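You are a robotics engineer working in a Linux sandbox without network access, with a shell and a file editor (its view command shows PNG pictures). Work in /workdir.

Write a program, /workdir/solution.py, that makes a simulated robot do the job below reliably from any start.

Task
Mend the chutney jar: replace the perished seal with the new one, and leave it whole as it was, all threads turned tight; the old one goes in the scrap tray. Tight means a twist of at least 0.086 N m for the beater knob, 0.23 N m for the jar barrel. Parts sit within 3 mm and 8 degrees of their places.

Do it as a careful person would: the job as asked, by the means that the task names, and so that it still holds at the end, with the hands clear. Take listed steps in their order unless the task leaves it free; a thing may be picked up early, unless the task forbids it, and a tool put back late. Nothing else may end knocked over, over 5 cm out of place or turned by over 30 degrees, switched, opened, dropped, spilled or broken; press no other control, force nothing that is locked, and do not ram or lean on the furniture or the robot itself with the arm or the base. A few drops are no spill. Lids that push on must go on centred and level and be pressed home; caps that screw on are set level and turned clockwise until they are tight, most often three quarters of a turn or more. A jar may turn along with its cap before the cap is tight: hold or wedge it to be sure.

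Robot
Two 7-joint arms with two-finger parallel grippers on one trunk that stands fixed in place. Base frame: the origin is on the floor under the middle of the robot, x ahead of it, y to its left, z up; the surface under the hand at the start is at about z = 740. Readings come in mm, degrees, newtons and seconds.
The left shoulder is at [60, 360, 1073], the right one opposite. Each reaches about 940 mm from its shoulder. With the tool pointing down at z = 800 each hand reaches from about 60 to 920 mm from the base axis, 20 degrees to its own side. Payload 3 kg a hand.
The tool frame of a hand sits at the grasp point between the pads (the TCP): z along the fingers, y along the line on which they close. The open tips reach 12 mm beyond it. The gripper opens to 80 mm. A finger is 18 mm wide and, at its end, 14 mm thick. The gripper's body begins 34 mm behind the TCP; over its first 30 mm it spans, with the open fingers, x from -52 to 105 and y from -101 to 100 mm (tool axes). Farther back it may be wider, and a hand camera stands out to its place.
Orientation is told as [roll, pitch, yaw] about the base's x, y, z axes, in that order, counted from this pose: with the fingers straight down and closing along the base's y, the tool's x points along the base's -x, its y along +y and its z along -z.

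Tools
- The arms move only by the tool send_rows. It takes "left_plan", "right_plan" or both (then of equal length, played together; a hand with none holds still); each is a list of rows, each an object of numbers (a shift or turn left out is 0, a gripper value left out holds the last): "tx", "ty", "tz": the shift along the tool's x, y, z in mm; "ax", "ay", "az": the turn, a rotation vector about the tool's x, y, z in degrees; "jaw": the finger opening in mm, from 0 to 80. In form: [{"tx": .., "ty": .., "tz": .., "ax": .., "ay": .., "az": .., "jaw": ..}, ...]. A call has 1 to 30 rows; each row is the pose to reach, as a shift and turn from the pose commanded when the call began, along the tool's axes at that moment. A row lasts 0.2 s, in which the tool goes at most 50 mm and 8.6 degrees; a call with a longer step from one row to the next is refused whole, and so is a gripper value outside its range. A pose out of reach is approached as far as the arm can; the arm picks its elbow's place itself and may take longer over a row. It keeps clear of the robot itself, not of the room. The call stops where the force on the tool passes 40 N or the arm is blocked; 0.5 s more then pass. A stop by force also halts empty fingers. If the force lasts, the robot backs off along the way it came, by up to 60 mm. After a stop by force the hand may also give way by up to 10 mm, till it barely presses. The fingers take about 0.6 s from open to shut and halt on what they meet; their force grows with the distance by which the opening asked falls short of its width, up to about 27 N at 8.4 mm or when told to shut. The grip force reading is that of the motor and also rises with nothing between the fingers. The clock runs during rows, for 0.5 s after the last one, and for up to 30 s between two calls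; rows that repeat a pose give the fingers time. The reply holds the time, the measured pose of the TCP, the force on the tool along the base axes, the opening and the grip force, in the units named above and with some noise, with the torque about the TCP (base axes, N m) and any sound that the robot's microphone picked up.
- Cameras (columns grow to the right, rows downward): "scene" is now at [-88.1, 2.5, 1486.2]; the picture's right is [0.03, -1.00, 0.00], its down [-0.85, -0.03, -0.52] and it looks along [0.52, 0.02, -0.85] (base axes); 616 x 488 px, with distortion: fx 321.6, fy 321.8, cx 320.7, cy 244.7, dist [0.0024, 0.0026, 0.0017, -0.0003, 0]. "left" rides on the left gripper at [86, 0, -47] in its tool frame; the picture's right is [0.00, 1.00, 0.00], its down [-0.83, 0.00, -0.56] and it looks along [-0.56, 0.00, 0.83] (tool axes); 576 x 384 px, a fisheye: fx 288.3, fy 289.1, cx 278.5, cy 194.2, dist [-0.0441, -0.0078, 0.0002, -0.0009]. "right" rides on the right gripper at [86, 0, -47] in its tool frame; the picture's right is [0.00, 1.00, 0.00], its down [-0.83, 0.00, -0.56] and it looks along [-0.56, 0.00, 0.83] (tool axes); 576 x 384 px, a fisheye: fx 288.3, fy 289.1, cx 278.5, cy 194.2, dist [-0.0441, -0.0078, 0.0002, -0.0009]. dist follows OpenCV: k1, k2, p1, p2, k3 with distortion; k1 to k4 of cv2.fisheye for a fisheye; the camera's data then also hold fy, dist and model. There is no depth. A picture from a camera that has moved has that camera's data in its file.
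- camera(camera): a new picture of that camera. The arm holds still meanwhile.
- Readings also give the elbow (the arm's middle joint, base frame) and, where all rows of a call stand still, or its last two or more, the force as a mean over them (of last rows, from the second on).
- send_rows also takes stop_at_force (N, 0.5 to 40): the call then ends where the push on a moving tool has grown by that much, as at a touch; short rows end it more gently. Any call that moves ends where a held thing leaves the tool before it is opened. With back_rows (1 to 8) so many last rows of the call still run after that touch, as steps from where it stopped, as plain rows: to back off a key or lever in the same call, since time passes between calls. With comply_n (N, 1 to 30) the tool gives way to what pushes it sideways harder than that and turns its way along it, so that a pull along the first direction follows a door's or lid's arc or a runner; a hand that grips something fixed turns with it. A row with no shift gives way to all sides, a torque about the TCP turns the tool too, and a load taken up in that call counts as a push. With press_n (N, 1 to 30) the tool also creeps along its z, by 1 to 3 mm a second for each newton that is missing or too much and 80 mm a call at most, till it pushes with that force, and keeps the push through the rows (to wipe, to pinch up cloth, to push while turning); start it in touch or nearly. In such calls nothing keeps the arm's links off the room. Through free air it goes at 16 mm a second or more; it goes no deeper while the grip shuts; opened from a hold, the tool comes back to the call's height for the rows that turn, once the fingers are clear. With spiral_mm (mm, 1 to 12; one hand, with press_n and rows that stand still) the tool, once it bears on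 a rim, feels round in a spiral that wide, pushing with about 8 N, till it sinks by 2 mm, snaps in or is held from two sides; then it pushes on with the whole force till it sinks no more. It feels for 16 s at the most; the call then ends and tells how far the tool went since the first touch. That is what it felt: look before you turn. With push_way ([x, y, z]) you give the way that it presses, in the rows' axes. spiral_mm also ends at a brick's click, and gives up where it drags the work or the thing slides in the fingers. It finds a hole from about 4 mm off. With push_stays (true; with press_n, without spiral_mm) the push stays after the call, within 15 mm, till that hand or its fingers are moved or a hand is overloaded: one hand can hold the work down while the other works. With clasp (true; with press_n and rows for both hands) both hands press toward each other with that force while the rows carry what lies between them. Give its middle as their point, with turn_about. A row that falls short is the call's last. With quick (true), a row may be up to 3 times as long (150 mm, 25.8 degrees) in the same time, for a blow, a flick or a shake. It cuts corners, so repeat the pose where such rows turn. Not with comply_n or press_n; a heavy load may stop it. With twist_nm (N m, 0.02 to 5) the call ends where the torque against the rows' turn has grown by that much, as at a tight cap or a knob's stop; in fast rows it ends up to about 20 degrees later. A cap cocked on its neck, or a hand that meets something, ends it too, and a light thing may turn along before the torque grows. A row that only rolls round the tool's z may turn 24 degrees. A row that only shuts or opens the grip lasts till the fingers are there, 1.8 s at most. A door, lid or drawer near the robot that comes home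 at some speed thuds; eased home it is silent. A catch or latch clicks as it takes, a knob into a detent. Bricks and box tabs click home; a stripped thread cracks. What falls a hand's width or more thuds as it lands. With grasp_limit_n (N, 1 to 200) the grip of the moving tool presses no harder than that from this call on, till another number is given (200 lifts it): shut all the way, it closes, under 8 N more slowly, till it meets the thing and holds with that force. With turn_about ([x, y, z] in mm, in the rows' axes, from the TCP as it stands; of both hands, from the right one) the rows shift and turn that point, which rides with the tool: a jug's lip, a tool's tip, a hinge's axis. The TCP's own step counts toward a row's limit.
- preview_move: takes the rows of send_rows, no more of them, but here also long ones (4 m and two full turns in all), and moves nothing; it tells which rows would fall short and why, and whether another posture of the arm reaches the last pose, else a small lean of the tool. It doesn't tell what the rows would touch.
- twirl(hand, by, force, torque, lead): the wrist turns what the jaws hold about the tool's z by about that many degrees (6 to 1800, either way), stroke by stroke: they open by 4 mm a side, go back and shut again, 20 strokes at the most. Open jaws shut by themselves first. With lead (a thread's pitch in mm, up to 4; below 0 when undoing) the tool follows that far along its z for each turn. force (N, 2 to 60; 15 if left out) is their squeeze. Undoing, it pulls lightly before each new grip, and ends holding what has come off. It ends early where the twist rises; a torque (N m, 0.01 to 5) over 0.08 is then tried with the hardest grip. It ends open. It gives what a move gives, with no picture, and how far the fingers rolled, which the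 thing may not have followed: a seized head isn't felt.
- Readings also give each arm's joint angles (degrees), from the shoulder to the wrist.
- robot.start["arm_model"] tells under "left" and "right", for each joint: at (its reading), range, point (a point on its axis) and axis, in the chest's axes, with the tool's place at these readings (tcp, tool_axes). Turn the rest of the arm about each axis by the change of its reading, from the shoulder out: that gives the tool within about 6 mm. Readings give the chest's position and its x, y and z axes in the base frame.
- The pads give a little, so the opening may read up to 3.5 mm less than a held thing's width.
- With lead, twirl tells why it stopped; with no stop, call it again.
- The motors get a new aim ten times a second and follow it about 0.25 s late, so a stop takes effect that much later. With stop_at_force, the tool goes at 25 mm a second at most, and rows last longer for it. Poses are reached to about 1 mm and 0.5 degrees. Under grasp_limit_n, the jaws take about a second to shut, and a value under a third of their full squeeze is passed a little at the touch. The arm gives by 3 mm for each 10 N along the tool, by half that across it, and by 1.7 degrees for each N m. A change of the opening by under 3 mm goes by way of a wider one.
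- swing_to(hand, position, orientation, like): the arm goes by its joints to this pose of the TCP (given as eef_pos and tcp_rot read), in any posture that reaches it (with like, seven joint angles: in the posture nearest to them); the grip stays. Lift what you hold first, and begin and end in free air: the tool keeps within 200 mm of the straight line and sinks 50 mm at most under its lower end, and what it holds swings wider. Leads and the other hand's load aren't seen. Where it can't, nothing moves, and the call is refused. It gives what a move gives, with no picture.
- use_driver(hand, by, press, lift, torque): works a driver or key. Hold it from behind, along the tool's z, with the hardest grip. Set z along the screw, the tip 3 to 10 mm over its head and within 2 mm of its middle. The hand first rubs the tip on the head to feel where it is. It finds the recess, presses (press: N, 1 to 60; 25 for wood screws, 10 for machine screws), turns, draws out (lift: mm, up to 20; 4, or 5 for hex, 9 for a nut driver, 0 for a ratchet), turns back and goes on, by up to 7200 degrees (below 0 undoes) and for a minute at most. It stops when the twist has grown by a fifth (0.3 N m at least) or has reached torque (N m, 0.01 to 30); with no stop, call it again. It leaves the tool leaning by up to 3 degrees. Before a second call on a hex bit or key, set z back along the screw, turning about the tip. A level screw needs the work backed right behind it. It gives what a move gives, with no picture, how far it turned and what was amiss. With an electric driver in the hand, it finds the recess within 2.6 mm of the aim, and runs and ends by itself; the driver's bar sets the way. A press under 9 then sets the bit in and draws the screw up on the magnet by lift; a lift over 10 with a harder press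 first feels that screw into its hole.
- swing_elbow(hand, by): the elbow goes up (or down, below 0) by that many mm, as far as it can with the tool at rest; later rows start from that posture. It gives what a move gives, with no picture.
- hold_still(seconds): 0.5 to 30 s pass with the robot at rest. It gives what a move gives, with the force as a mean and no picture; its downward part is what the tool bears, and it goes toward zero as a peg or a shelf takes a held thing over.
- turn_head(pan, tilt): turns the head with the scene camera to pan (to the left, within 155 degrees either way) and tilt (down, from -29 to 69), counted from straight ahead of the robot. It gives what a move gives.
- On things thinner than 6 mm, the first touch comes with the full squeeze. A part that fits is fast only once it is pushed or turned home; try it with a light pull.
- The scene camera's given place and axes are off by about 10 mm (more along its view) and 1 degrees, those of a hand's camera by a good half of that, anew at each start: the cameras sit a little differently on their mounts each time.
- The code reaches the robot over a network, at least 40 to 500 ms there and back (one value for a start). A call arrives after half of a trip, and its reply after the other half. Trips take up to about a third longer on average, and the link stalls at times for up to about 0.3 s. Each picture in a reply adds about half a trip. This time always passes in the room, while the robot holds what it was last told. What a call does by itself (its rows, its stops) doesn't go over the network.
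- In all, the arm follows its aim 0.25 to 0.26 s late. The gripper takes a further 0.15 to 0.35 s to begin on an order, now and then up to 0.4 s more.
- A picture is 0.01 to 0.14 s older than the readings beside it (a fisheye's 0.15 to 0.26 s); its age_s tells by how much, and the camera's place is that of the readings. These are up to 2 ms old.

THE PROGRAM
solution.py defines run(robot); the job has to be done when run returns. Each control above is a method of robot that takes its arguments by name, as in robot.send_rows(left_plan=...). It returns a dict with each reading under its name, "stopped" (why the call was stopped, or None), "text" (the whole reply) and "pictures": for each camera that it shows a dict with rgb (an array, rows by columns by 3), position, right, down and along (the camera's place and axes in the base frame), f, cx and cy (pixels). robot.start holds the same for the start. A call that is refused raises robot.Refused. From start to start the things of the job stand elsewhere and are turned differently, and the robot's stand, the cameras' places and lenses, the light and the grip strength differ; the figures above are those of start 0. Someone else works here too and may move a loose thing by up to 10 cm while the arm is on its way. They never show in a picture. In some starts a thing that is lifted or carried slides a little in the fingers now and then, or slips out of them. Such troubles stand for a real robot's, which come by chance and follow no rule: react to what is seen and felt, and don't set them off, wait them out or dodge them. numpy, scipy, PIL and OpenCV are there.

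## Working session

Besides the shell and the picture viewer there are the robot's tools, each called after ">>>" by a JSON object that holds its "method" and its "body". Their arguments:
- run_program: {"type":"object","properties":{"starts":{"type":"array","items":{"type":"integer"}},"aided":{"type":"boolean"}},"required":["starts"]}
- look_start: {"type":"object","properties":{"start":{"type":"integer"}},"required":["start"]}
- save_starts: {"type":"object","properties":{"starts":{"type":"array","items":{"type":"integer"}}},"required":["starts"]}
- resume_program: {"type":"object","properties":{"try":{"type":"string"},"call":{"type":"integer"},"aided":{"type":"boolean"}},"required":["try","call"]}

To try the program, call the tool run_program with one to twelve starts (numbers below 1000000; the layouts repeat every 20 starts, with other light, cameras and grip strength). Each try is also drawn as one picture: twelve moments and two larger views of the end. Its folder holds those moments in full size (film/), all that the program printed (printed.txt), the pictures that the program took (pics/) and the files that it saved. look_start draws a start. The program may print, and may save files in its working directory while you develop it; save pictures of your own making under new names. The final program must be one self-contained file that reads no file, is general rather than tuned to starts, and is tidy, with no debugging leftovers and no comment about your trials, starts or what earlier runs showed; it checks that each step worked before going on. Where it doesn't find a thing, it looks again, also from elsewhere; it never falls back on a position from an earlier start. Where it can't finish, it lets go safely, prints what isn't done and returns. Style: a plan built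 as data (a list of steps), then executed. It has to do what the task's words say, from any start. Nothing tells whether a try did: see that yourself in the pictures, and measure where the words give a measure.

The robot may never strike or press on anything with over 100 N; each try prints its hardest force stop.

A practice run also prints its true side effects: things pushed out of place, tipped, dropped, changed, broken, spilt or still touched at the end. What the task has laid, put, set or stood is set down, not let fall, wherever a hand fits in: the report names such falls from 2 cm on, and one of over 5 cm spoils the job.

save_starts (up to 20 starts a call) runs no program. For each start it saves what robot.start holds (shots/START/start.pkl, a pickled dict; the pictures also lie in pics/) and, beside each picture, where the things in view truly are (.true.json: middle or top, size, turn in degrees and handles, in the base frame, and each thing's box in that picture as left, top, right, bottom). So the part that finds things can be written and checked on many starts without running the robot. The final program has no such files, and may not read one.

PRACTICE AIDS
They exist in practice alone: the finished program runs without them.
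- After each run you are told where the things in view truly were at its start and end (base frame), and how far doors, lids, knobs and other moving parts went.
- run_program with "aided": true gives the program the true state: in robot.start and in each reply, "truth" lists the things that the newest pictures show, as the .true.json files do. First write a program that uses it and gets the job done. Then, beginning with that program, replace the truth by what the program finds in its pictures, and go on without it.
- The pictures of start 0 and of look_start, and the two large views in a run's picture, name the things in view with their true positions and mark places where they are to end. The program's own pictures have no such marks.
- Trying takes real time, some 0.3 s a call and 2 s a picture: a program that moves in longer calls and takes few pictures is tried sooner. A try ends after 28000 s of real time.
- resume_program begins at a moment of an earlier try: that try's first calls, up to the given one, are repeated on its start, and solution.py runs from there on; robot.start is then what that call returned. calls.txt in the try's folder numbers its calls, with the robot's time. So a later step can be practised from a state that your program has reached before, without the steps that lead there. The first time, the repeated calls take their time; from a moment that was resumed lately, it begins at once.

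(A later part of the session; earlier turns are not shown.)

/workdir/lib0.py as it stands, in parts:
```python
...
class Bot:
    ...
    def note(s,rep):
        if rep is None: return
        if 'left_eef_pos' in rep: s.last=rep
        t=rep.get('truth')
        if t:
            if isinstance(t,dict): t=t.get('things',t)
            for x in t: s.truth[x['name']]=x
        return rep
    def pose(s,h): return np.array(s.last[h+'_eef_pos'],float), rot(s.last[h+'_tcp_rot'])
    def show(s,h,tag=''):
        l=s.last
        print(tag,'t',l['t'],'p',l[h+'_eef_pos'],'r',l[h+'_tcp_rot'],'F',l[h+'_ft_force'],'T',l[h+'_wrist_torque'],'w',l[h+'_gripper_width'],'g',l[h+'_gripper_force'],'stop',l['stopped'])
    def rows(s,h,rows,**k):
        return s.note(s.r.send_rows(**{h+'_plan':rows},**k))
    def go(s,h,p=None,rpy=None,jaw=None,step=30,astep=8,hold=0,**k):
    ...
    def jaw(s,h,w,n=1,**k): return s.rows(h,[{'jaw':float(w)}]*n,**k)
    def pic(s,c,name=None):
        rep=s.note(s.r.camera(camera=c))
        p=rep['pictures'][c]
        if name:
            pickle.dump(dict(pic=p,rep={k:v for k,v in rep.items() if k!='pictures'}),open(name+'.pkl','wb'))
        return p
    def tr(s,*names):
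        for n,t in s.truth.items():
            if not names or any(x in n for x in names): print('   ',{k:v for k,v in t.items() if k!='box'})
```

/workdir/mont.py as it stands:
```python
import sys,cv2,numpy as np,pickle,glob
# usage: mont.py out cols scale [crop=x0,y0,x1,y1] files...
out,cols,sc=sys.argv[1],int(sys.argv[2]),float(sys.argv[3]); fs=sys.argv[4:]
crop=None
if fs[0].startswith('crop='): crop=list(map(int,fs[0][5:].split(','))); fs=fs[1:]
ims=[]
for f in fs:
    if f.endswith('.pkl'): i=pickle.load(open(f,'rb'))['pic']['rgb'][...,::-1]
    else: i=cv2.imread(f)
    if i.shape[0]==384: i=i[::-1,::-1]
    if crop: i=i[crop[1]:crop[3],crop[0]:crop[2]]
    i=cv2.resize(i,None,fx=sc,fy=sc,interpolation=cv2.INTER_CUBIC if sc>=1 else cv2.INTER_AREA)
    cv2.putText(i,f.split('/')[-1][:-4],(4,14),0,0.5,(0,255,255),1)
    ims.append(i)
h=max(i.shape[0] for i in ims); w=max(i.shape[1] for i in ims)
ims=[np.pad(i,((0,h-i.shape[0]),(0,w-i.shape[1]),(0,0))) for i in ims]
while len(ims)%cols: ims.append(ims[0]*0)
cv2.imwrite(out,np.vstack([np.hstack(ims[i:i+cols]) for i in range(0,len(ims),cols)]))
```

View /workdir/tmp/a.png

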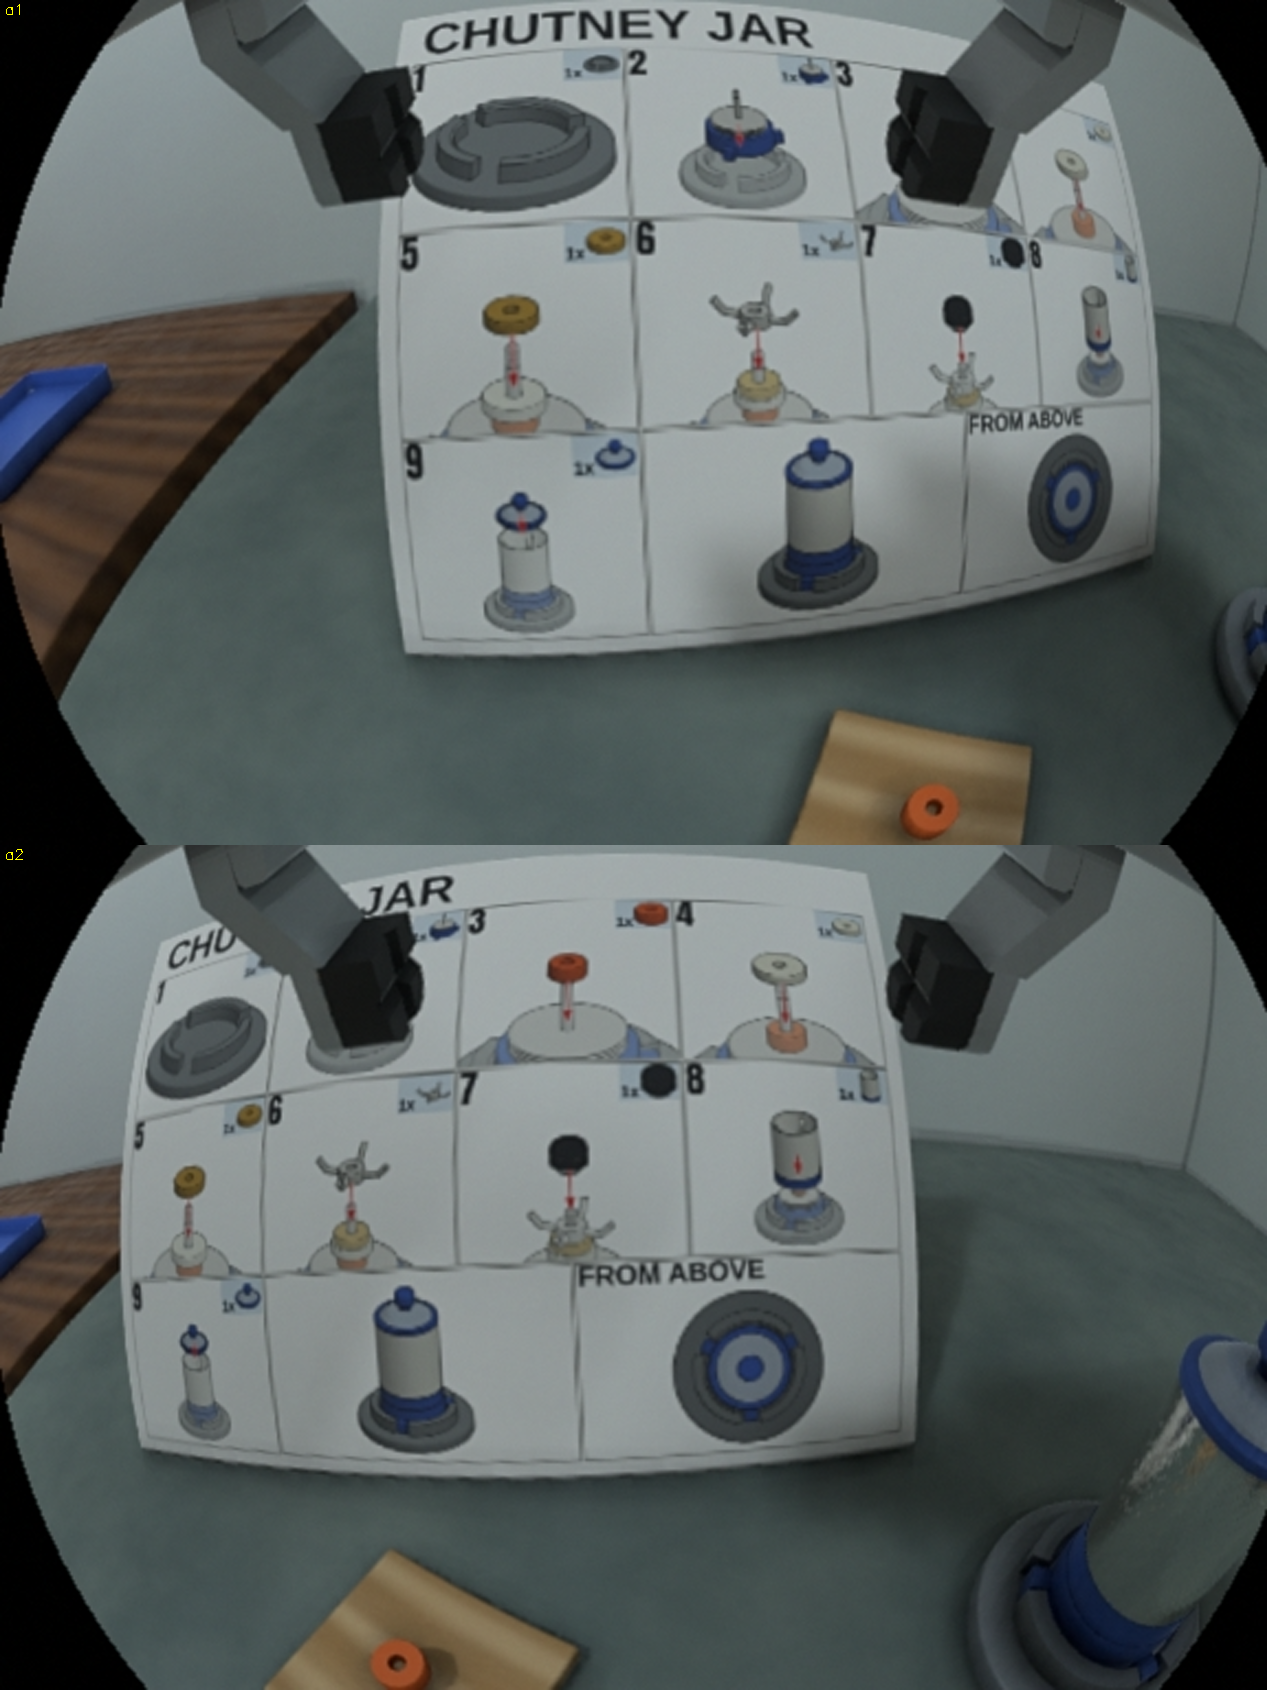

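View /workdir/tmp/b.png

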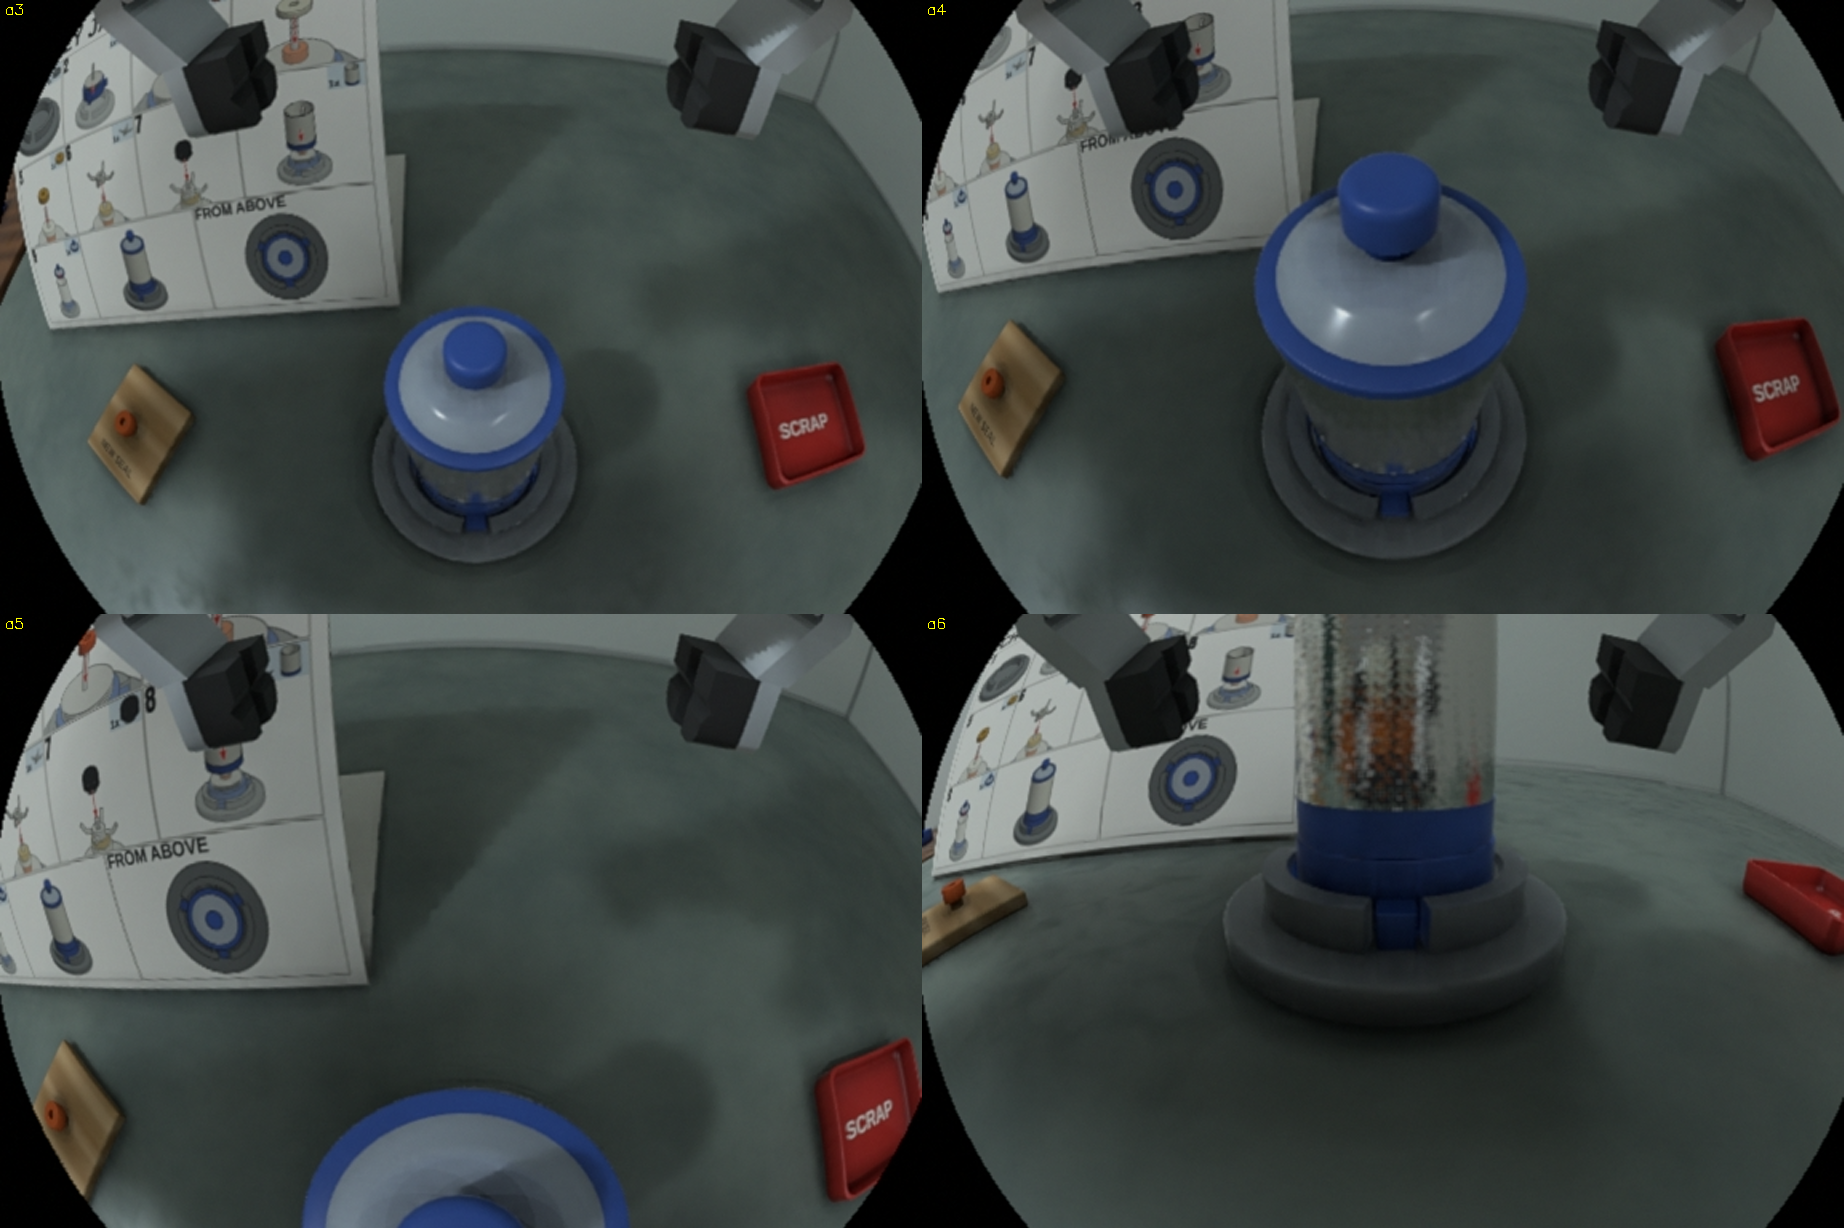

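```bash
cd /workdir; cat > solution.py <<'EOF'
import sys,os
sys.path.insert(0,'/workdir')
from lib0 import *
def run(robot):
    b=Bot(robot); h='right'
    J=np.array(b.truth['jar holder']['centre'])
    b.go('left',[450,400,1100],[0,0,0])
    b.go(h,[J[0],J[1],930],[0,0,0],jaw=45); b.go(h,[J[0],J[1],930],[0,0,0]); b.show(h)
    b.go(h,[J[0],J[1],893],[0,0,0],stop_at_force=5); b.show(h); b.pic(h,'a0')
    b.jaw(h,0,grasp_limit_n=15); b.show(h); b.pic(h,'a1')
    for dz in (2,4,7,12,25):
        b.go(h,[J[0],J[1],893+dz],[0,0,0],hold=3); b.show(h,'lift'); 
    b.go(h,[J[0],J[1],950],[0,0,0],hold=3); b.show(h,'lift');  b.pic(h,'a2'); b.tr('lid','barrel','foot')
    P=J[:2]+[-110,-110]
    b.go(h,[*P,950],[0,0,0]); b.go(h,[*P,790],[0,0,0]); b.show(h); b.pic(h,'a3')
    b.go(h,[*P,765],[0,0,0],stop_at_force=3,step=2); b.show(h,'down'); print(b.last['text'])
    b.jaw(h,45); b.go(h,[*P,830],[0,0,0]);b.pic(h,'a4'); b.go(h,[*P,950],[0,0,0],jaw=80)
    b.go(h,[J[0]+50,J[1],920],[0,0,0]); b.pic(h,'a5')
    b.go(h,[J[0]+70,J[1],920],[0,25,0]); b.pic(h,'a6')
    b.go(h,[J[0],J[1],900],[0,0,0]); b.go(h,[J[0],J[1],900],[0,0,0]); b.pic(h,'a7')
    b.tr()
    b.go(h,[J[0],J[1],850],[0,0,0],stop_at_force=5); b.show(h); b.pic(h,'a8')
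    b.jaw(h,0,grasp_limit_n=200); b.show(h)
    for i in range(1,10):
        b.go(h,None,[0,0,i*5],hold=3); b.show(h,'turn')
    b.pic(h,'a9'); b.tr('barrel','foot','holder')
    r=b.note(robot.twirl(hand=h,by=-720,force=25,lead=-3)); print(r['text'])
    b.pic(h,'b0'); b.tr('barrel','foot','holder')
EOF
```

```text
(no output)
```

>>> {"method": "run_program", "body": {"starts": [5], "aided": true}}

```text
start 5: the program ran to its end; ended at 66 s after 44 calls; force stops 2, the hardest at 43 N; side effects: none; picture: runs/003_start5/film.png
truly, at the start (base frame, mm): jar holder middle [641.0, -42.0, 754.0], turned -89.0 degrees; jar foot middle [636.0, -42.0, 790.0], turned -89.0 degrees; new seal middle [638.0, 229.0, 760.0], turned -114.0 degrees; jar barrel middle [641.0, -42.0, 822.0], turned -89.0 degrees; chutney jar lid middle [641.0, -42.0, 879.0], turned -89.0 degrees; scrap top [648.0, -307.0, 744.0], turned -87.0 degrees; chutney jar leaflet middle [840.0, 234.0, 873.0], turned -85.0 degrees; spares board middle [638.0, 229.0, 751.0], turned -114.0 degrees; scrap tray middle [648.0, -307.0, 751.0], turned -87.0 degrees
truly, at the end (base frame, mm): jar holder middle [641.0, -42.0, 754.0], turned -89.0 degrees; jar foot middle [531.0, -152.0, 776.0], turned -89.0 degrees; new seal middle [638.0, 229.0, 760.0], turned -114.0 degrees; jar barrel middle [536.0, -152.0, 808.0], turned -89.0 degrees; chutney jar lid middle [536.0, -152.0, 865.0], turned -89.0 degrees; scrap top [648.0, -307.0, 744.0], turned -87.0 degrees; scrap tray middle [648.0, -307.0, 751.0], turned -87.0 degrees; spares board middle [638.0, 229.0, 751.0], turned -114.0 degrees; chutney jar leaflet middle [840.0, 234.0, 873.0], turned -85.0 degrees
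 18.8 stop None
turn t 55.1 p [640.9, -42.6, 850.3] r [0.1, 0.0, 20.1] F [0.7, 0.7, -0.5] T [0.02, -0.01, 0.03] w 0.0 g 18.3 stop None
turn t 56.7 p [640.7, -41.9, 850.5] r [0.1, 0.0, 25.0] F [-0.9, 0.5, -0.7] T [0.02, 0.03, 0.0] w 0.0 g 18.8 stop None
turn t 58.4 p [641.0, -42.2, 850.4] r [-0.3, 0.2, 29.8] F [0.1, 0.7, 0.5] T [-0.01, -0.02, -0.04] w 0.0 g 18.4 stop None
turn t 59.9 p [640.4, -42.1, 850.3] r [0.1, -0.1, 35.3] F [0.6, 0.5, -0.7] T [0.0, 0.0, -0.02] w 0.0 g 18.3 stop None
turn t 61.6 p [641.0, -41.9, 850.5] r [0.1, -0.1, 40.1] F [-0.4, 0.1, 0.3] T [0.01, 0.0, -0.01] w 0.0 g 18.5 stop None
turn t 63.2 p [640.9, -41.9, 850.4] r [0.1, -0.1, 44.5] F [0.2, 0.2, -0.4] T [-0.02, 0.0, 0.0] w 0.0 g 19.4 stop None
    {'name': 'jar holder', 'centre': [641.0, -42.0, 754.0], 'size': [128.0, 128.0, 28.0], 'yaw': -89.0, 'tilt': 0, 'foot_top_z': [740.0, 768.0]}
    {'name': 'jar foot', 'centre': [531.0, -152.0, 776.0], 'size': [84.0, 80.0, 73.0], 'yaw': -89.0, 'tilt': 0, 'foot_top_z': [740.0, 813.0]}
    {'name': 'jar barrel', 'centre': [536.0, -152.0, 808.0], 'size': [68.0, 69.0, 88.0], 'yaw': -89.0, 'tilt': 0, 'foot_top_z': [764.0, 852.0]}
t: 65.8
left_eef_pos: [449.5, 399.2, 1099.7]
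left_tcp_rot: [0.0, 0.0, 0.0]
left_ft_force: [0.4, -0.6, 0.0]
left_mean force: [-0.17, 0.06, -0.1]
left_wrist_torque: [-0.03, 0.01, 0.02]
left_gripper_width: 80.1
left_gripper_force: 0.2
left_joint angles: [-0.2, -29.0, -4.9, 143.2, -2.6, 65.8, -3.5]
left_elbow: [-21.2, 366.4, 1388.5]
right_eef_pos: [640.9, -41.9, 850.4]
right_tcp_rot: [0.1, -0.1, 44.5]
right_ft_force: [-0.9, -0.2, 0.3]
right_mean force: [0.1, 0.13, 0.09]
right_wrist_torque: [-0.02, -0.01, -0.04]
right_gripper_width: 0.0
right_gripper_force: 18.6
right_joint angles: [11.3, 37.6, 19.3, 100.8, -16.6, 44.4, -5.7]
right_elbow: [305.5, -284.2, 1276.1]
chest position: [-0.1, -0.1, 1073.0]
chest axes: [[1.0, 0.0, 0.0], [0.0, 1.0, 0.0], [0.0, 0.0, 1.0]]
head pan, tilt: [-3.1, 53.1]
stops so far: 2, the hardest at 43 N
fingers rolled: 0.0
strokes: 0
stopped: the jaws are shut, and hold nothing
    {'name': 'jar holder', 'centre': [641.0, -42.0, 754.0], 'size': [128.0, 128.0, 28.0], 'yaw': -89.0, 'tilt': 0, 'foot_top_z': [740.0, 768.0]}
    {'name': 'jar foot', 'centre': [531.0, -152.0, 776.0], 'size': [84.0, 80.0, 73.0], 'yaw': -89.0, 'tilt': 0, 'foot_top_z': [740.0, 813.0]}
    {'name': 'jar barrel', 'centre': [536.0, -152.0, 808.0], 'size': [68.0, 69.0, 88.0], 'yaw': -89.0, 'tilt': 0, 'foot_top_z': [764.0, 852.0]}
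```

```bash
cd /workdir; R=runs/003_start5; grep -E '^(lift|down| t|   )' $R/printed.txt | cut -c1-200 | head -30;  python3 mont.py tmp/b.png 3 1 $R/a[0-5].pkl
```

```text
 t 8.1 p [640.3, -41.7, 929.6] r [0.0, 0.0, 0.0] F [-0.2, -0.3, 0.1] T [-0.01, 0.02, 0.0] w 45.1 g 0.0 stop None
 t 10.3 p [640.6, -41.1, 893.6] r [0.0, 0.0, 0.0] F [-0.1, -0.5, 0.6] T [-0.04, -0.05, 0.01] w 45.1 g 0.0 stop None
 t 13.0 p [640.9, -41.0, 893.7] r [0.1, 0.0, 0.0] F [-0.5, -0.2, 0.6] T [0.02, 0.04, -0.01] w 21.1 g 13.1 stop None
lift t 15.1 p [641.0, -41.8, 893.8] r [0.1, 0.1, 0.0] F [0.3, -0.2, -3.0] T [0.01, 0.0, 0.0] w 21.1 g 13.3 stop None
lift t 16.7 p [640.9, -42.0, 896.9] r [0.0, 0.0, 0.0] F [-0.8, 0.8, -3.5] T [-0.02, -0.02, -0.01] w 21.1 g 13.1 stop None
lift t 18.2 p [640.9, -42.1, 901.6] r [0.0, 0.0, 0.0] F [-0.5, 0.3, -3.2] T [-0.03, -0.01, -0.02] w 21.1 g 13.0 stop None
lift t 19.9 p [641.0, -42.1, 904.4] r [0.0, 0.0, 0.0] F [-0.2, -0.8, -3.9] T [0.01, 0.02, 0.01] w 21.1 g 12.8 stop None
lift t 21.5 p [640.7, -42.3, 918.6] r [0.0, 0.0, 0.0] F [-0.6, -0.3, -4.4] T [0.01, -0.01, -0.02] w 21.1 g 13.4 stop None
lift t 23.3 p [640.7, -42.1, 949.8] r [0.0, 0.0, 0.0] F [-0.2, 1.0, -3.2] T [0.02, -0.02, 0.01] w 21.1 g 13.0 stop None
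    {'name': 'jar foot', 'centre': [636.0, -42.0, 847.0], 'size': [84.0, 80.0, 73.0], 'yaw': -89.0, 'tilt': 0, 'foot_top_z': [810.0, 883.0]}
    {'name': 'jar barrel', 'centre': [641.0, -42.0, 878.0], 'size': [68.0, 69.0, 88.0], 'yaw': -89.0, 'tilt': 0, 'foot_top_z': [834.0, 922.0]}
    {'name': 'chutney jar lid', 'centre': [641.0, -42.0, 935.0], 'size': [70.0, 70.0, 39.0], 'yaw': -89.0, 'tilt': 0, 'foot_top_z': [915.0, 955.0]}
 t 27.6 p [535.9, -151.4, 877.1] r [-0.1, -0.8, -0.2] F [-0.1, -0.7, 0.1] T [0.01, 0.02, 0.02] w 21.0 g 12.9 stop stopped in row 5 (right hand): the force on the tool passed its limit at 43 N (the rea
down t 29.4 p [535.6, -151.5, 877.2] r [-0.1, -0.7, -0.2] F [0.7, 0.6, -2.1] T [-0.04, 0.03, -0.01] w 21.0 g 12.6 stop stopped in row 2 (right hand): the force on the tool changed by as much as was as
    {'name': 'jar holder', 'centre': [641.0, -42.0, 754.0], 'size': [128.0, 128.0, 28.0], 'yaw': -89.0, 'tilt': 0, 'foot_top_z': [740.0, 768.0]}
    {'name': 'jar foot', 'centre': [531.0, -152.0, 776.0], 'size': [84.0, 80.0, 73.0], 'yaw': -89.0, 'tilt': 0, 'foot_top_z': [740.0, 813.0]}
    {'name': 'new seal', 'centre': [638.0, 229.0, 760.0], 'size': [19.0, 20.0, 9.0], 'yaw': -114.0, 'tilt': 0, 'foot_top_z': [756.0, 765.0]}
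    {'name': 'jar barrel', 'centre': [536.0, -152.0, 808.0], 'size': [68.0, 69.0, 88.0], 'yaw': -89.0, 'tilt': 0, 'foot_top_z': [764.0, 852.0]}
    {'name': 'chutney jar lid', 'centre': [536.0, -152.0, 865.0], 'size': [70.0, 70.0, 39.0], 'yaw': -89.0, 'tilt': 0, 'foot_top_z': [845.0, 884.0]}
    {'name': 'scrap', 'top': [648.0, -307.0, 744.0], 'size': [104.0, 84.0], 'yaw': -87.0}
    {'name': 'chutney jar leaflet', 'centre': [840.0, 234.0, 873.0], 'size': [420.0, 193.0, 265.0], 'yaw': -85.0, 'tilt': 0, 'foot_top_z': [740.0, 1005.0]}
    {'name': 'spares board', 'centre': [638.0, 229.0, 751.0], 'size': [90.0, 90.0, 22.0], 'yaw': -114.0, 'tilt': 0, 'foot_top_z': [740.0, 762.0]}
    {'name': 'scrap tray', 'centre': [648.0, -307.0, 751.0], 'size': [110.0, 90.0, 22.0], 'yaw': -87.0, 'tilt': 0, 'foot_top_z': [740.0, 762.0]}
 t 46.4 p [641.1, -42.4, 850.1] r [-0.3, 0.1, 0.1] F [-1.6, -0.2, 0.0] T [0.03, -0.01, 0.0] w 80.0 g 0.1 stop None
 t 48.6 p [641.1, -42.4, 850.0] r [-0.3, 0.1, 0.1] F [0.4, 0.2, -1.0] T [0.01, 0.0, -0.02] w 0.0 g 19.0 stop None
    {'name': 'jar holder', 'centre': [641.0, -42.0, 754.0], 'size': [128.0, 128.0, 28.0], 'yaw': -89.0, 'tilt': 0, 'foot_top_z': [740.0, 768.0]}
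    {'name': 'jar foot', 'centre': [531.0, -152.0, 776.0], 'size': [84.0, 80.0, 73.0], 'yaw': -89.0, 'tilt': 0, 'foot_top_z': [740.0, 813.0]}
    {'name': 'jar barrel', 'centre': [536.0, -152.0, 808.0], 'size': [68.0, 69.0, 88.0], 'yaw': -89.0, 'tilt': 0, 'foot_top_z': [764.0, 852.0]}
    {'name': 'jar holder', 'centre': [641.0, -42.0, 754.0], 'size': [128.0, 128.0, 28.0], 'yaw': -89.0, 'tilt': 0, 'foot_top_z': [740.0, 768.0]}
    {'name': 'jar foot', 'centre': [531.0, -152.0, 776.0], 'size': [84.0, 80.0, 73.0], 'yaw': -89.0, 'tilt': 0, 'foot_top_z': [740.0, 813.0]}
```

View /workdir/tmp/b.png

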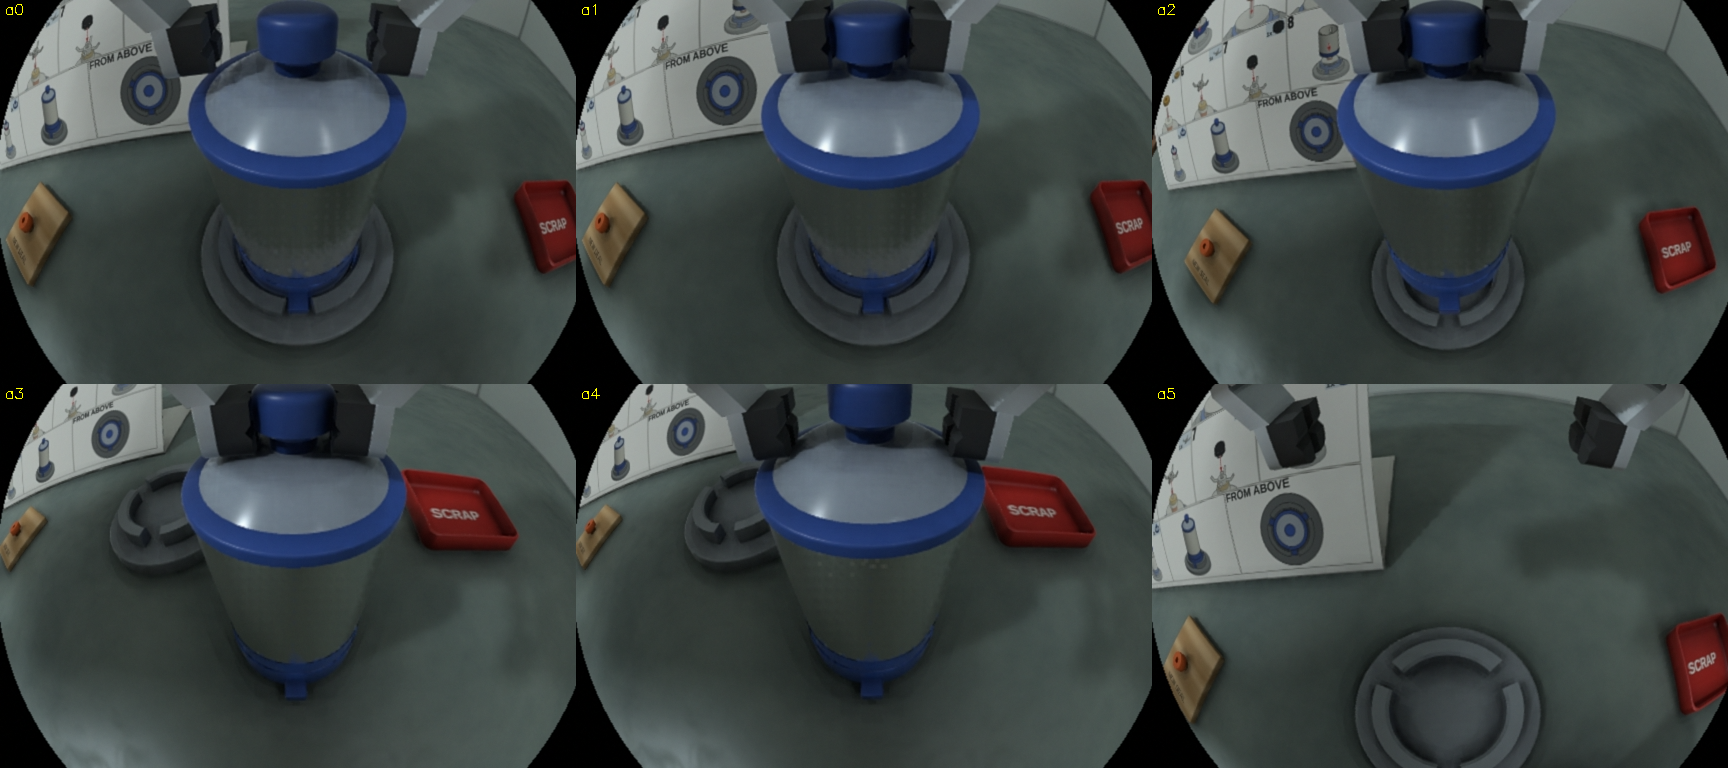

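```bash
cd /workdir; cat > solution.py <<'EOF'
import sys,os
sys.path.insert(0,'/workdir')
from lib0 import *
def yaws(b): print('      ',[(n,b.truth[n]['centre'],b.truth[n]['yaw'],b.truth[n]['tilt']) for n in b.truth if 'jar' in n and 'leaf' not in n])
def run(robot):
    b=Bot(robot); h='right'
    J=np.array(b.truth['jar holder']['centre'])
    b.go('left',[450,400,1100],[0,0,0])
    b.go(h,[J[0],J[1],930],[0,0,0],jaw=80); b.go(h,[J[0],J[1],930],[0,0,0]); b.show(h)
    b.go(h,[J[0],J[1],880],[0,0,0],stop_at_force=4); b.show(h); b.pic(h,'a0')
    b.go(h,[J[0],J[1],845],[0,0,0],stop_at_force=3,step=1.5); b.show(h); b.pic(h,'a1')
    z=b.pose(h)[0][2]+2
    b.go(h,[J[0],J[1],z],[0,0,0]); b.show(h)
    b.jaw(h,0,grasp_limit_n=200); b.show(h); b.pic(h,'a2')
    for i in range(1,10):
        b.go(h,None,[0,0,i*5],hold=3); b.show(h,'turn')
        if i%3==0: b.pic(h); yaws(b)
    b.pic(h,'a3'); 
    r=b.note(robot.twirl(hand=h,by=-720,force=25,lead=-3)); print(r['text'])
    b.pic(h,'a4'); yaws(b)
EOF
```

```text
(no output)
```

>>> {"method": "run_program", "body": {"starts": [5], "aided": true}}

```text
start 5: the program ran to its end; ended at 84 s after 25 calls; force stops 0; side effects: cj lid is still touched; picture: runs/004_start5/film.png
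truly, at the start (base frame, mm): jar holder middle [641.0, -42.0, 754.0], turned -89.0 degrees; jar foot middle [636.0, -42.0, 790.0], turned -89.0 degrees; new seal middle [638.0, 229.0, 760.0], turned -114.0 degrees; jar barrel middle [641.0, -42.0, 822.0], turned -89.0 degrees; chutney jar lid middle [641.0, -42.0, 879.0], turned -89.0 degrees; scrap top [648.0, -307.0, 744.0], turned -87.0 degrees; chutney jar leaflet middle [840.0, 234.0, 873.0], turned -85.0 degrees; spares board middle [638.0, 229.0, 751.0], turned -114.0 degrees; scrap tray middle [648.0, -307.0, 751.0], turned -87.0 degrees
truly, at the end (base frame, mm): jar holder middle [641.0, -42.0, 754.0], turned -89.0 degrees; jar foot middle [635.0, -43.0, 790.0], turned -89.0 degrees; new seal middle [638.0, 229.0, 760.0], turned -114.0 degrees; jar barrel middle [640.0, -43.0, 834.0], turned -67.0 degrees; chutney jar lid middle [640.0, -44.0, 890.0], turned -42.0 degrees; scrap top [648.0, -307.0, 744.0], turned -87.0 degrees; scrap tray middle [648.0, -307.0, 751.0], turned -87.0 degrees; spares board middle [638.0, 229.0, 751.0], turned -114.0 degrees; chutney jar leaflet middle [840.0, 234.0, 873.0], turned -85.0 degrees
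one
turn t 21.9 p [640.7, -42.3, 866.2] r [-0.1, 0.0, 15.1] F [0.0, -0.1, -0.3] T [-0.02, 0.01, -0.1] w 68.5 g 26.6 stop None
       [('jar holder', [641.0, -42.0, 754.0], -89.0, 0), ('jar foot', [636.0, -42.0, 790.0], -87.0, 0), ('jar barrel', [641.0, -42.0, 822.0], -82.0, 0), ('chutney jar lid', [641.0, -42.0, 879.0], -74.0, 0)]
turn t 23.9 p [640.7, -42.5, 866.3] r [0.1, -0.2, 20.0] F [-0.7, 0.1, -0.3] T [-0.2, -0.03, -0.16] w 68.5 g 27.0 stop None
turn t 25.5 p [640.8, -42.4, 866.3] r [0.0, 0.3, 24.7] F [-0.7, 0.1, 0.4] T [-0.06, -0.03, -0.1] w 68.5 g 27.5 stop None
turn t 27.1 p [640.7, -42.8, 866.4] r [0.1, -0.1, 30.1] F [-0.9, 0.1, 0.3] T [-0.15, -0.05, -0.1] w 68.5 g 27.2 stop None
       [('jar holder', [641.0, -42.0, 754.0], -89.0, 0), ('jar foot', [636.0, -42.0, 791.0], -87.0, 0), ('jar barrel', [641.0, -42.0, 822.0], -75.0, 0), ('chutney jar lid', [641.0, -43.0, 879.0], -59.0, 0)]
turn t 29.3 p [640.7, -42.6, 866.4] r [0.0, -0.1, 35.1] F [-0.2, 0.6, -0.5] T [-0.05, 0.04, -0.12] w 68.5 g 27.2 stop None
turn t 30.9 p [640.8, -42.4, 866.4] r [-0.1, 0.0, 39.8] F [0.0, 0.7, 0.4] T [-0.03, 0.0, -0.07] w 68.5 g 26.4 stop None
turn t 32.5 p [641.0, -42.5, 866.4] r [0.0, 0.2, 45.2] F [-0.1, 0.2, 0.5] T [-0.04, -0.12, -0.11] w 68.5 g 26.9 stop None
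       [('jar holder', [641.0, -42.0, 754.0], -89.0, 0), ('jar foot', [637.0, -42.0, 791.0], -87.0, 0), ('jar barrel', [641.0, -42.0, 822.0], -67.0, 0), ('chutney jar lid', [641.0, -42.0, 879.0], -43.0, 0)]
t: 83.2
left_eef_pos: [449.6, 399.2, 1099.8]
left_tcp_rot: [0.0, 0.0, 0.0]
left_ft_force: [-0.2, 0.9, 0.0]
left_wrist_torque: [0.03, -0.01, -0.01]
left_gripper_width: 80.1
left_gripper_force: 0.2
left_joint angles: [-0.2, -29.0, -4.9, 143.2, -2.6, 65.8, -3.5]
left_elbow: [-19.6, 367.3, 1385.9]
right_eef_pos: [639.9, -43.2, 877.6]
right_tcp_rot: [0.7, 0.0, -133.7]
right_ft_force: [-0.5, -0.1, -1.1]
right_wrist_torque: [-0.01, -0.01, 0.03]
right_gripper_width: 68.5
right_gripper_force: 27.1
right_joint angles: [-9.8, 43.3, 44.9, 99.7, -38.1, 53.1, -175.0]
right_elbow: [323.5, -346.4, 1264.2]
chest position: [-0.1, -0.1, 1073.0]
chest axes: [[1.0, 0.0, 0.0], [0.0, 1.0, 0.0], [0.0, 0.0, 1.0]]
head pan, tilt: [-3.1, 53.1]
fingers rolled: -720.0
strokes: 5
stopped: it has come off its thread and is still held
       [('jar holder', [641.0, -42.0, 754.0], -89.0, 0), ('jar foot', [635.0, -43.0, 790.0], -89.0, 0), ('jar barrel', [640.0, -43.0, 834.0], -67.0, 0), ('chutney jar lid', [640.0, -44.0, 890.0], -42.0, 0)]
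```

```bash
cd /workdir; R=runs/004_start5; head -12 $R/printed.txt | cut -c1-260 ;  python3 mont.py tmp/b.png 3 1 $R/a[0-5].pkl
```

```text
 t 6.5 p [640.4, -41.7, 929.4] r [0.0, 0.0, 0.0] F [-1.1, -0.2, -0.3] T [0.0, -0.01, 0.02] w 79.9 g 0.0 stop None
 t 9.2 p [640.5, -41.8, 881.0] r [0.0, 0.0, 0.0] F [0.0, 0.0, -0.5] T [0.02, -0.04, -0.04] w 79.9 g 0.1 stop None
 t 13.2 p [640.9, -41.6, 864.4] r [0.0, 0.0, 0.0] F [-0.3, -0.6, 0.7] T [0.02, 0.0, 0.0] w 79.9 g 0.0 stop stopped in row 14 (right hand): the force on the tool changed by as much as was asked; the commanded pose now lies on the row's line, as far along as the
 t 14.7 p [640.6, -42.8, 866.2] r [0.0, 0.0, 0.0] F [0.0, 0.3, 0.4] T [-0.01, -0.01, -0.01] w 79.9 g 0.0 stop None
 t 16.6 p [640.7, -42.4, 866.2] r [-0.1, 0.0, 0.0] F [0.8, 0.3, 0.2] T [-0.05, -0.01, -0.03] w 68.5 g 26.9 stop None
turn t 18.6 p [640.7, -42.3, 866.2] r [0.0, 0.0, 5.0] F [-0.1, 0.1, 0.3] T [-0.08, -0.03, -0.1] w 68.5 g 26.7 stop None
turn t 20.2 p [640.7, -42.3, 866.2] r [0.0, -0.1, 9.8] F [0.3, 0.3, -0.8] T [-0.07, 0.01, -0.07] w 68.5 g 27.1 stop None
turn t 21.9 p [640.7, -42.3, 866.2] r [-0.1, 0.0, 15.1] F [0.0, -0.1, -0.3] T [-0.02, 0.01, -0.1] w 68.5 g 26.6 stop None
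       [('jar holder', [641.0, -42.0, 754.0], -89.0, 0), ('jar foot', [636.0, -42.0, 790.0], -87.0, 0), ('jar barrel', [641.0, -42.0, 822.0], -82.0, 0), ('chutney jar lid', [641.0, -42.0, 879.0], -74.0, 0)]
turn t 23.9 p [640.7, -42.5, 866.3] r [0.1, -0.2, 20.0] F [-0.7, 0.1, -0.3] T [-0.2, -0.03, -0.16] w 68.5 g 27.0 stop None
turn t 25.5 p [640.8, -42.4, 866.3] r [0.0, 0.3, 24.7] F [-0.7, 0.1, 0.4] T [-0.06, -0.03, -0.1] w 68.5 g 27.5 stop None
turn t 27.1 p [640.7, -42.8, 866.4] r [0.1, -0.1, 30.1] F [-0.9, 0.1, 0.3] T [-0.15, -0.05, -0.1] w 68.5 g 27.2 stop None
```

View /workdir/tmp/b.png

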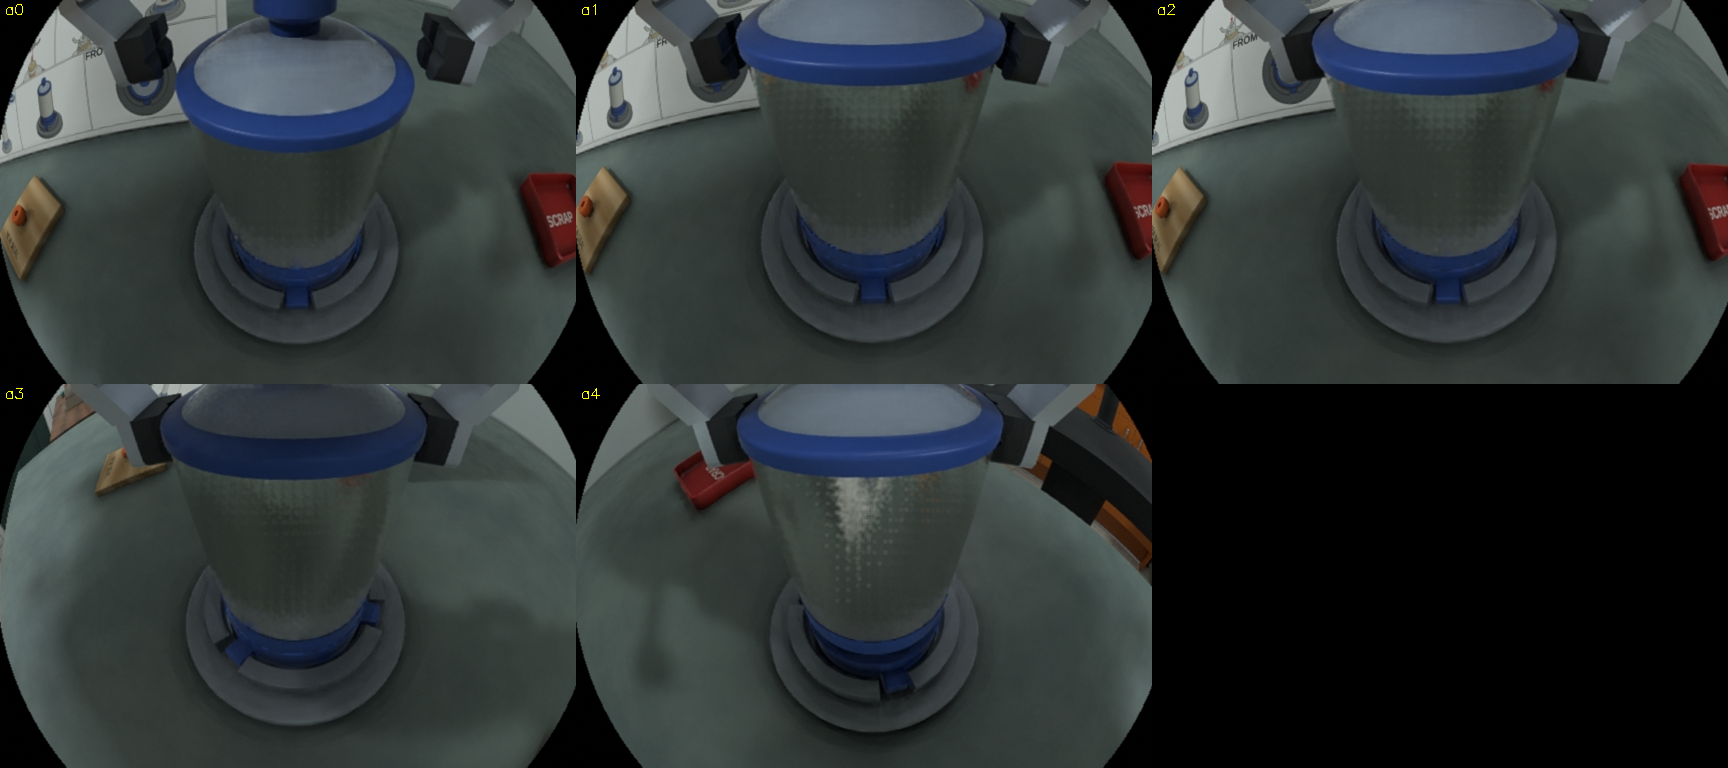

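View /workdir/runs/004_start5/film.png

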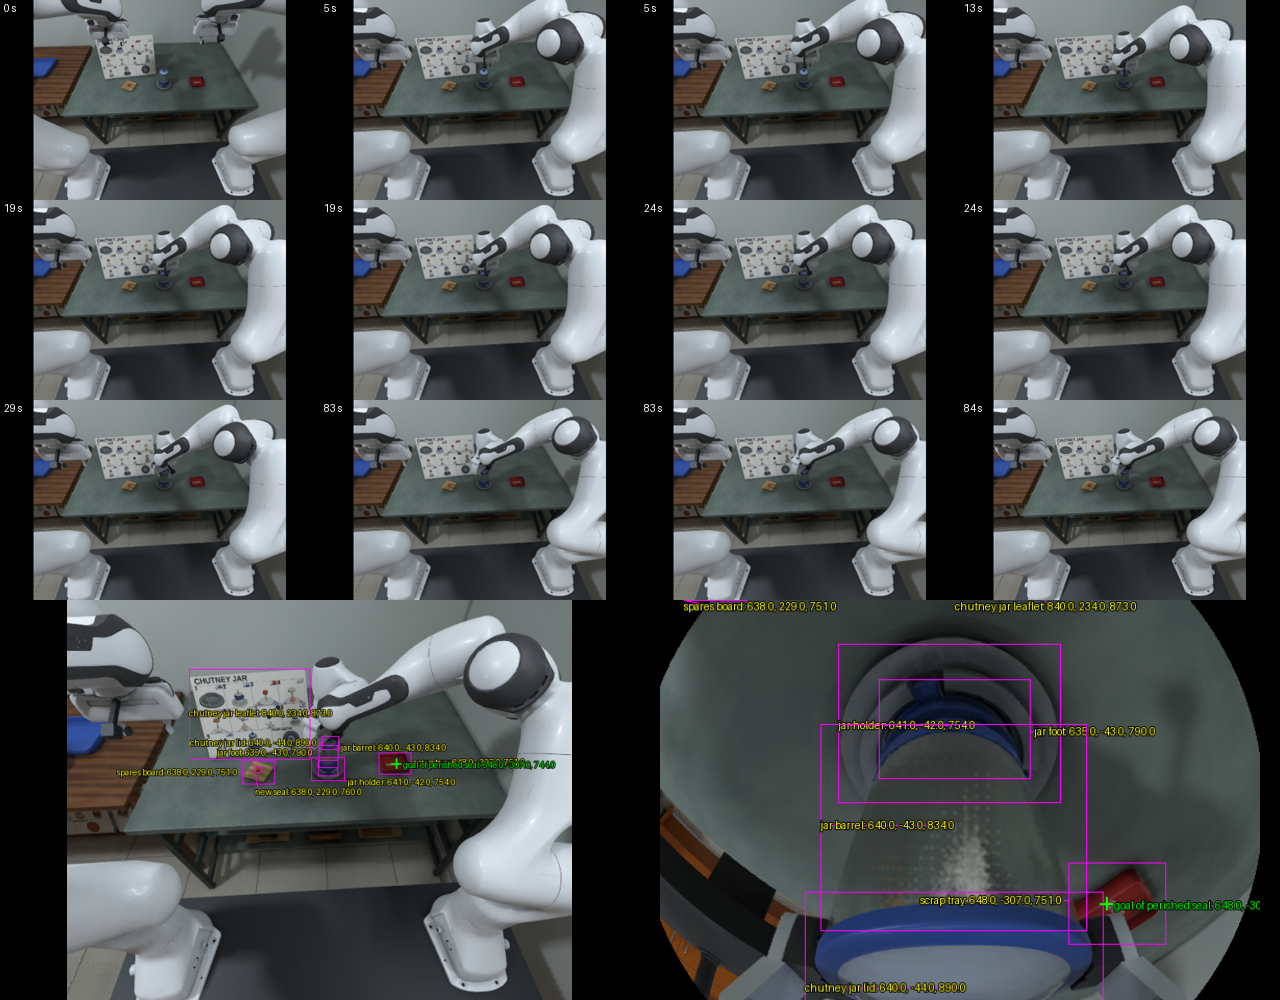

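```bash
cd /workdir; cat > solution.py <<'EOF'
import sys,os
sys.path.insert(0,'/workdir')
from lib0 import *
def yaws(b): print('      ',[(n,b.truth[n]['centre'],b.truth[n]['yaw'],b.truth[n]['tilt']) for n in b.truth if 'jar' in n and 'leaf' not in n])
def run(robot):
    b=Bot(robot); h='right'
    J=np.array(b.truth['jar holder']['centre'])
    b.go('left',[450,400,1100],[0,0,0])
    b.go(h,[J[0],J[1],930],[0,0,40],jaw=45); b.go(h,[J[0],J[1],930],[0,0,40]); b.show(h)
    b.go(h,[J[0],J[1],893],[0,0,40],stop_at_force=4); b.show(h);
    b.jaw(h,0,grasp_limit_n=200); b.show(h)
    for i in range(1,5):
        b.go(h,None,[0,0,40-i*5],hold=3); b.show(h,'turn')
    b.pic(h); yaws(b)
    for i in range(5):
        b.rows(h,[dict(az=2.*k,tz=-0.15*k) for k in range(1,16)]); b.show(h,'tw'); b.pic(h); yaws(b)
EOF
```

```text
(no output)
```

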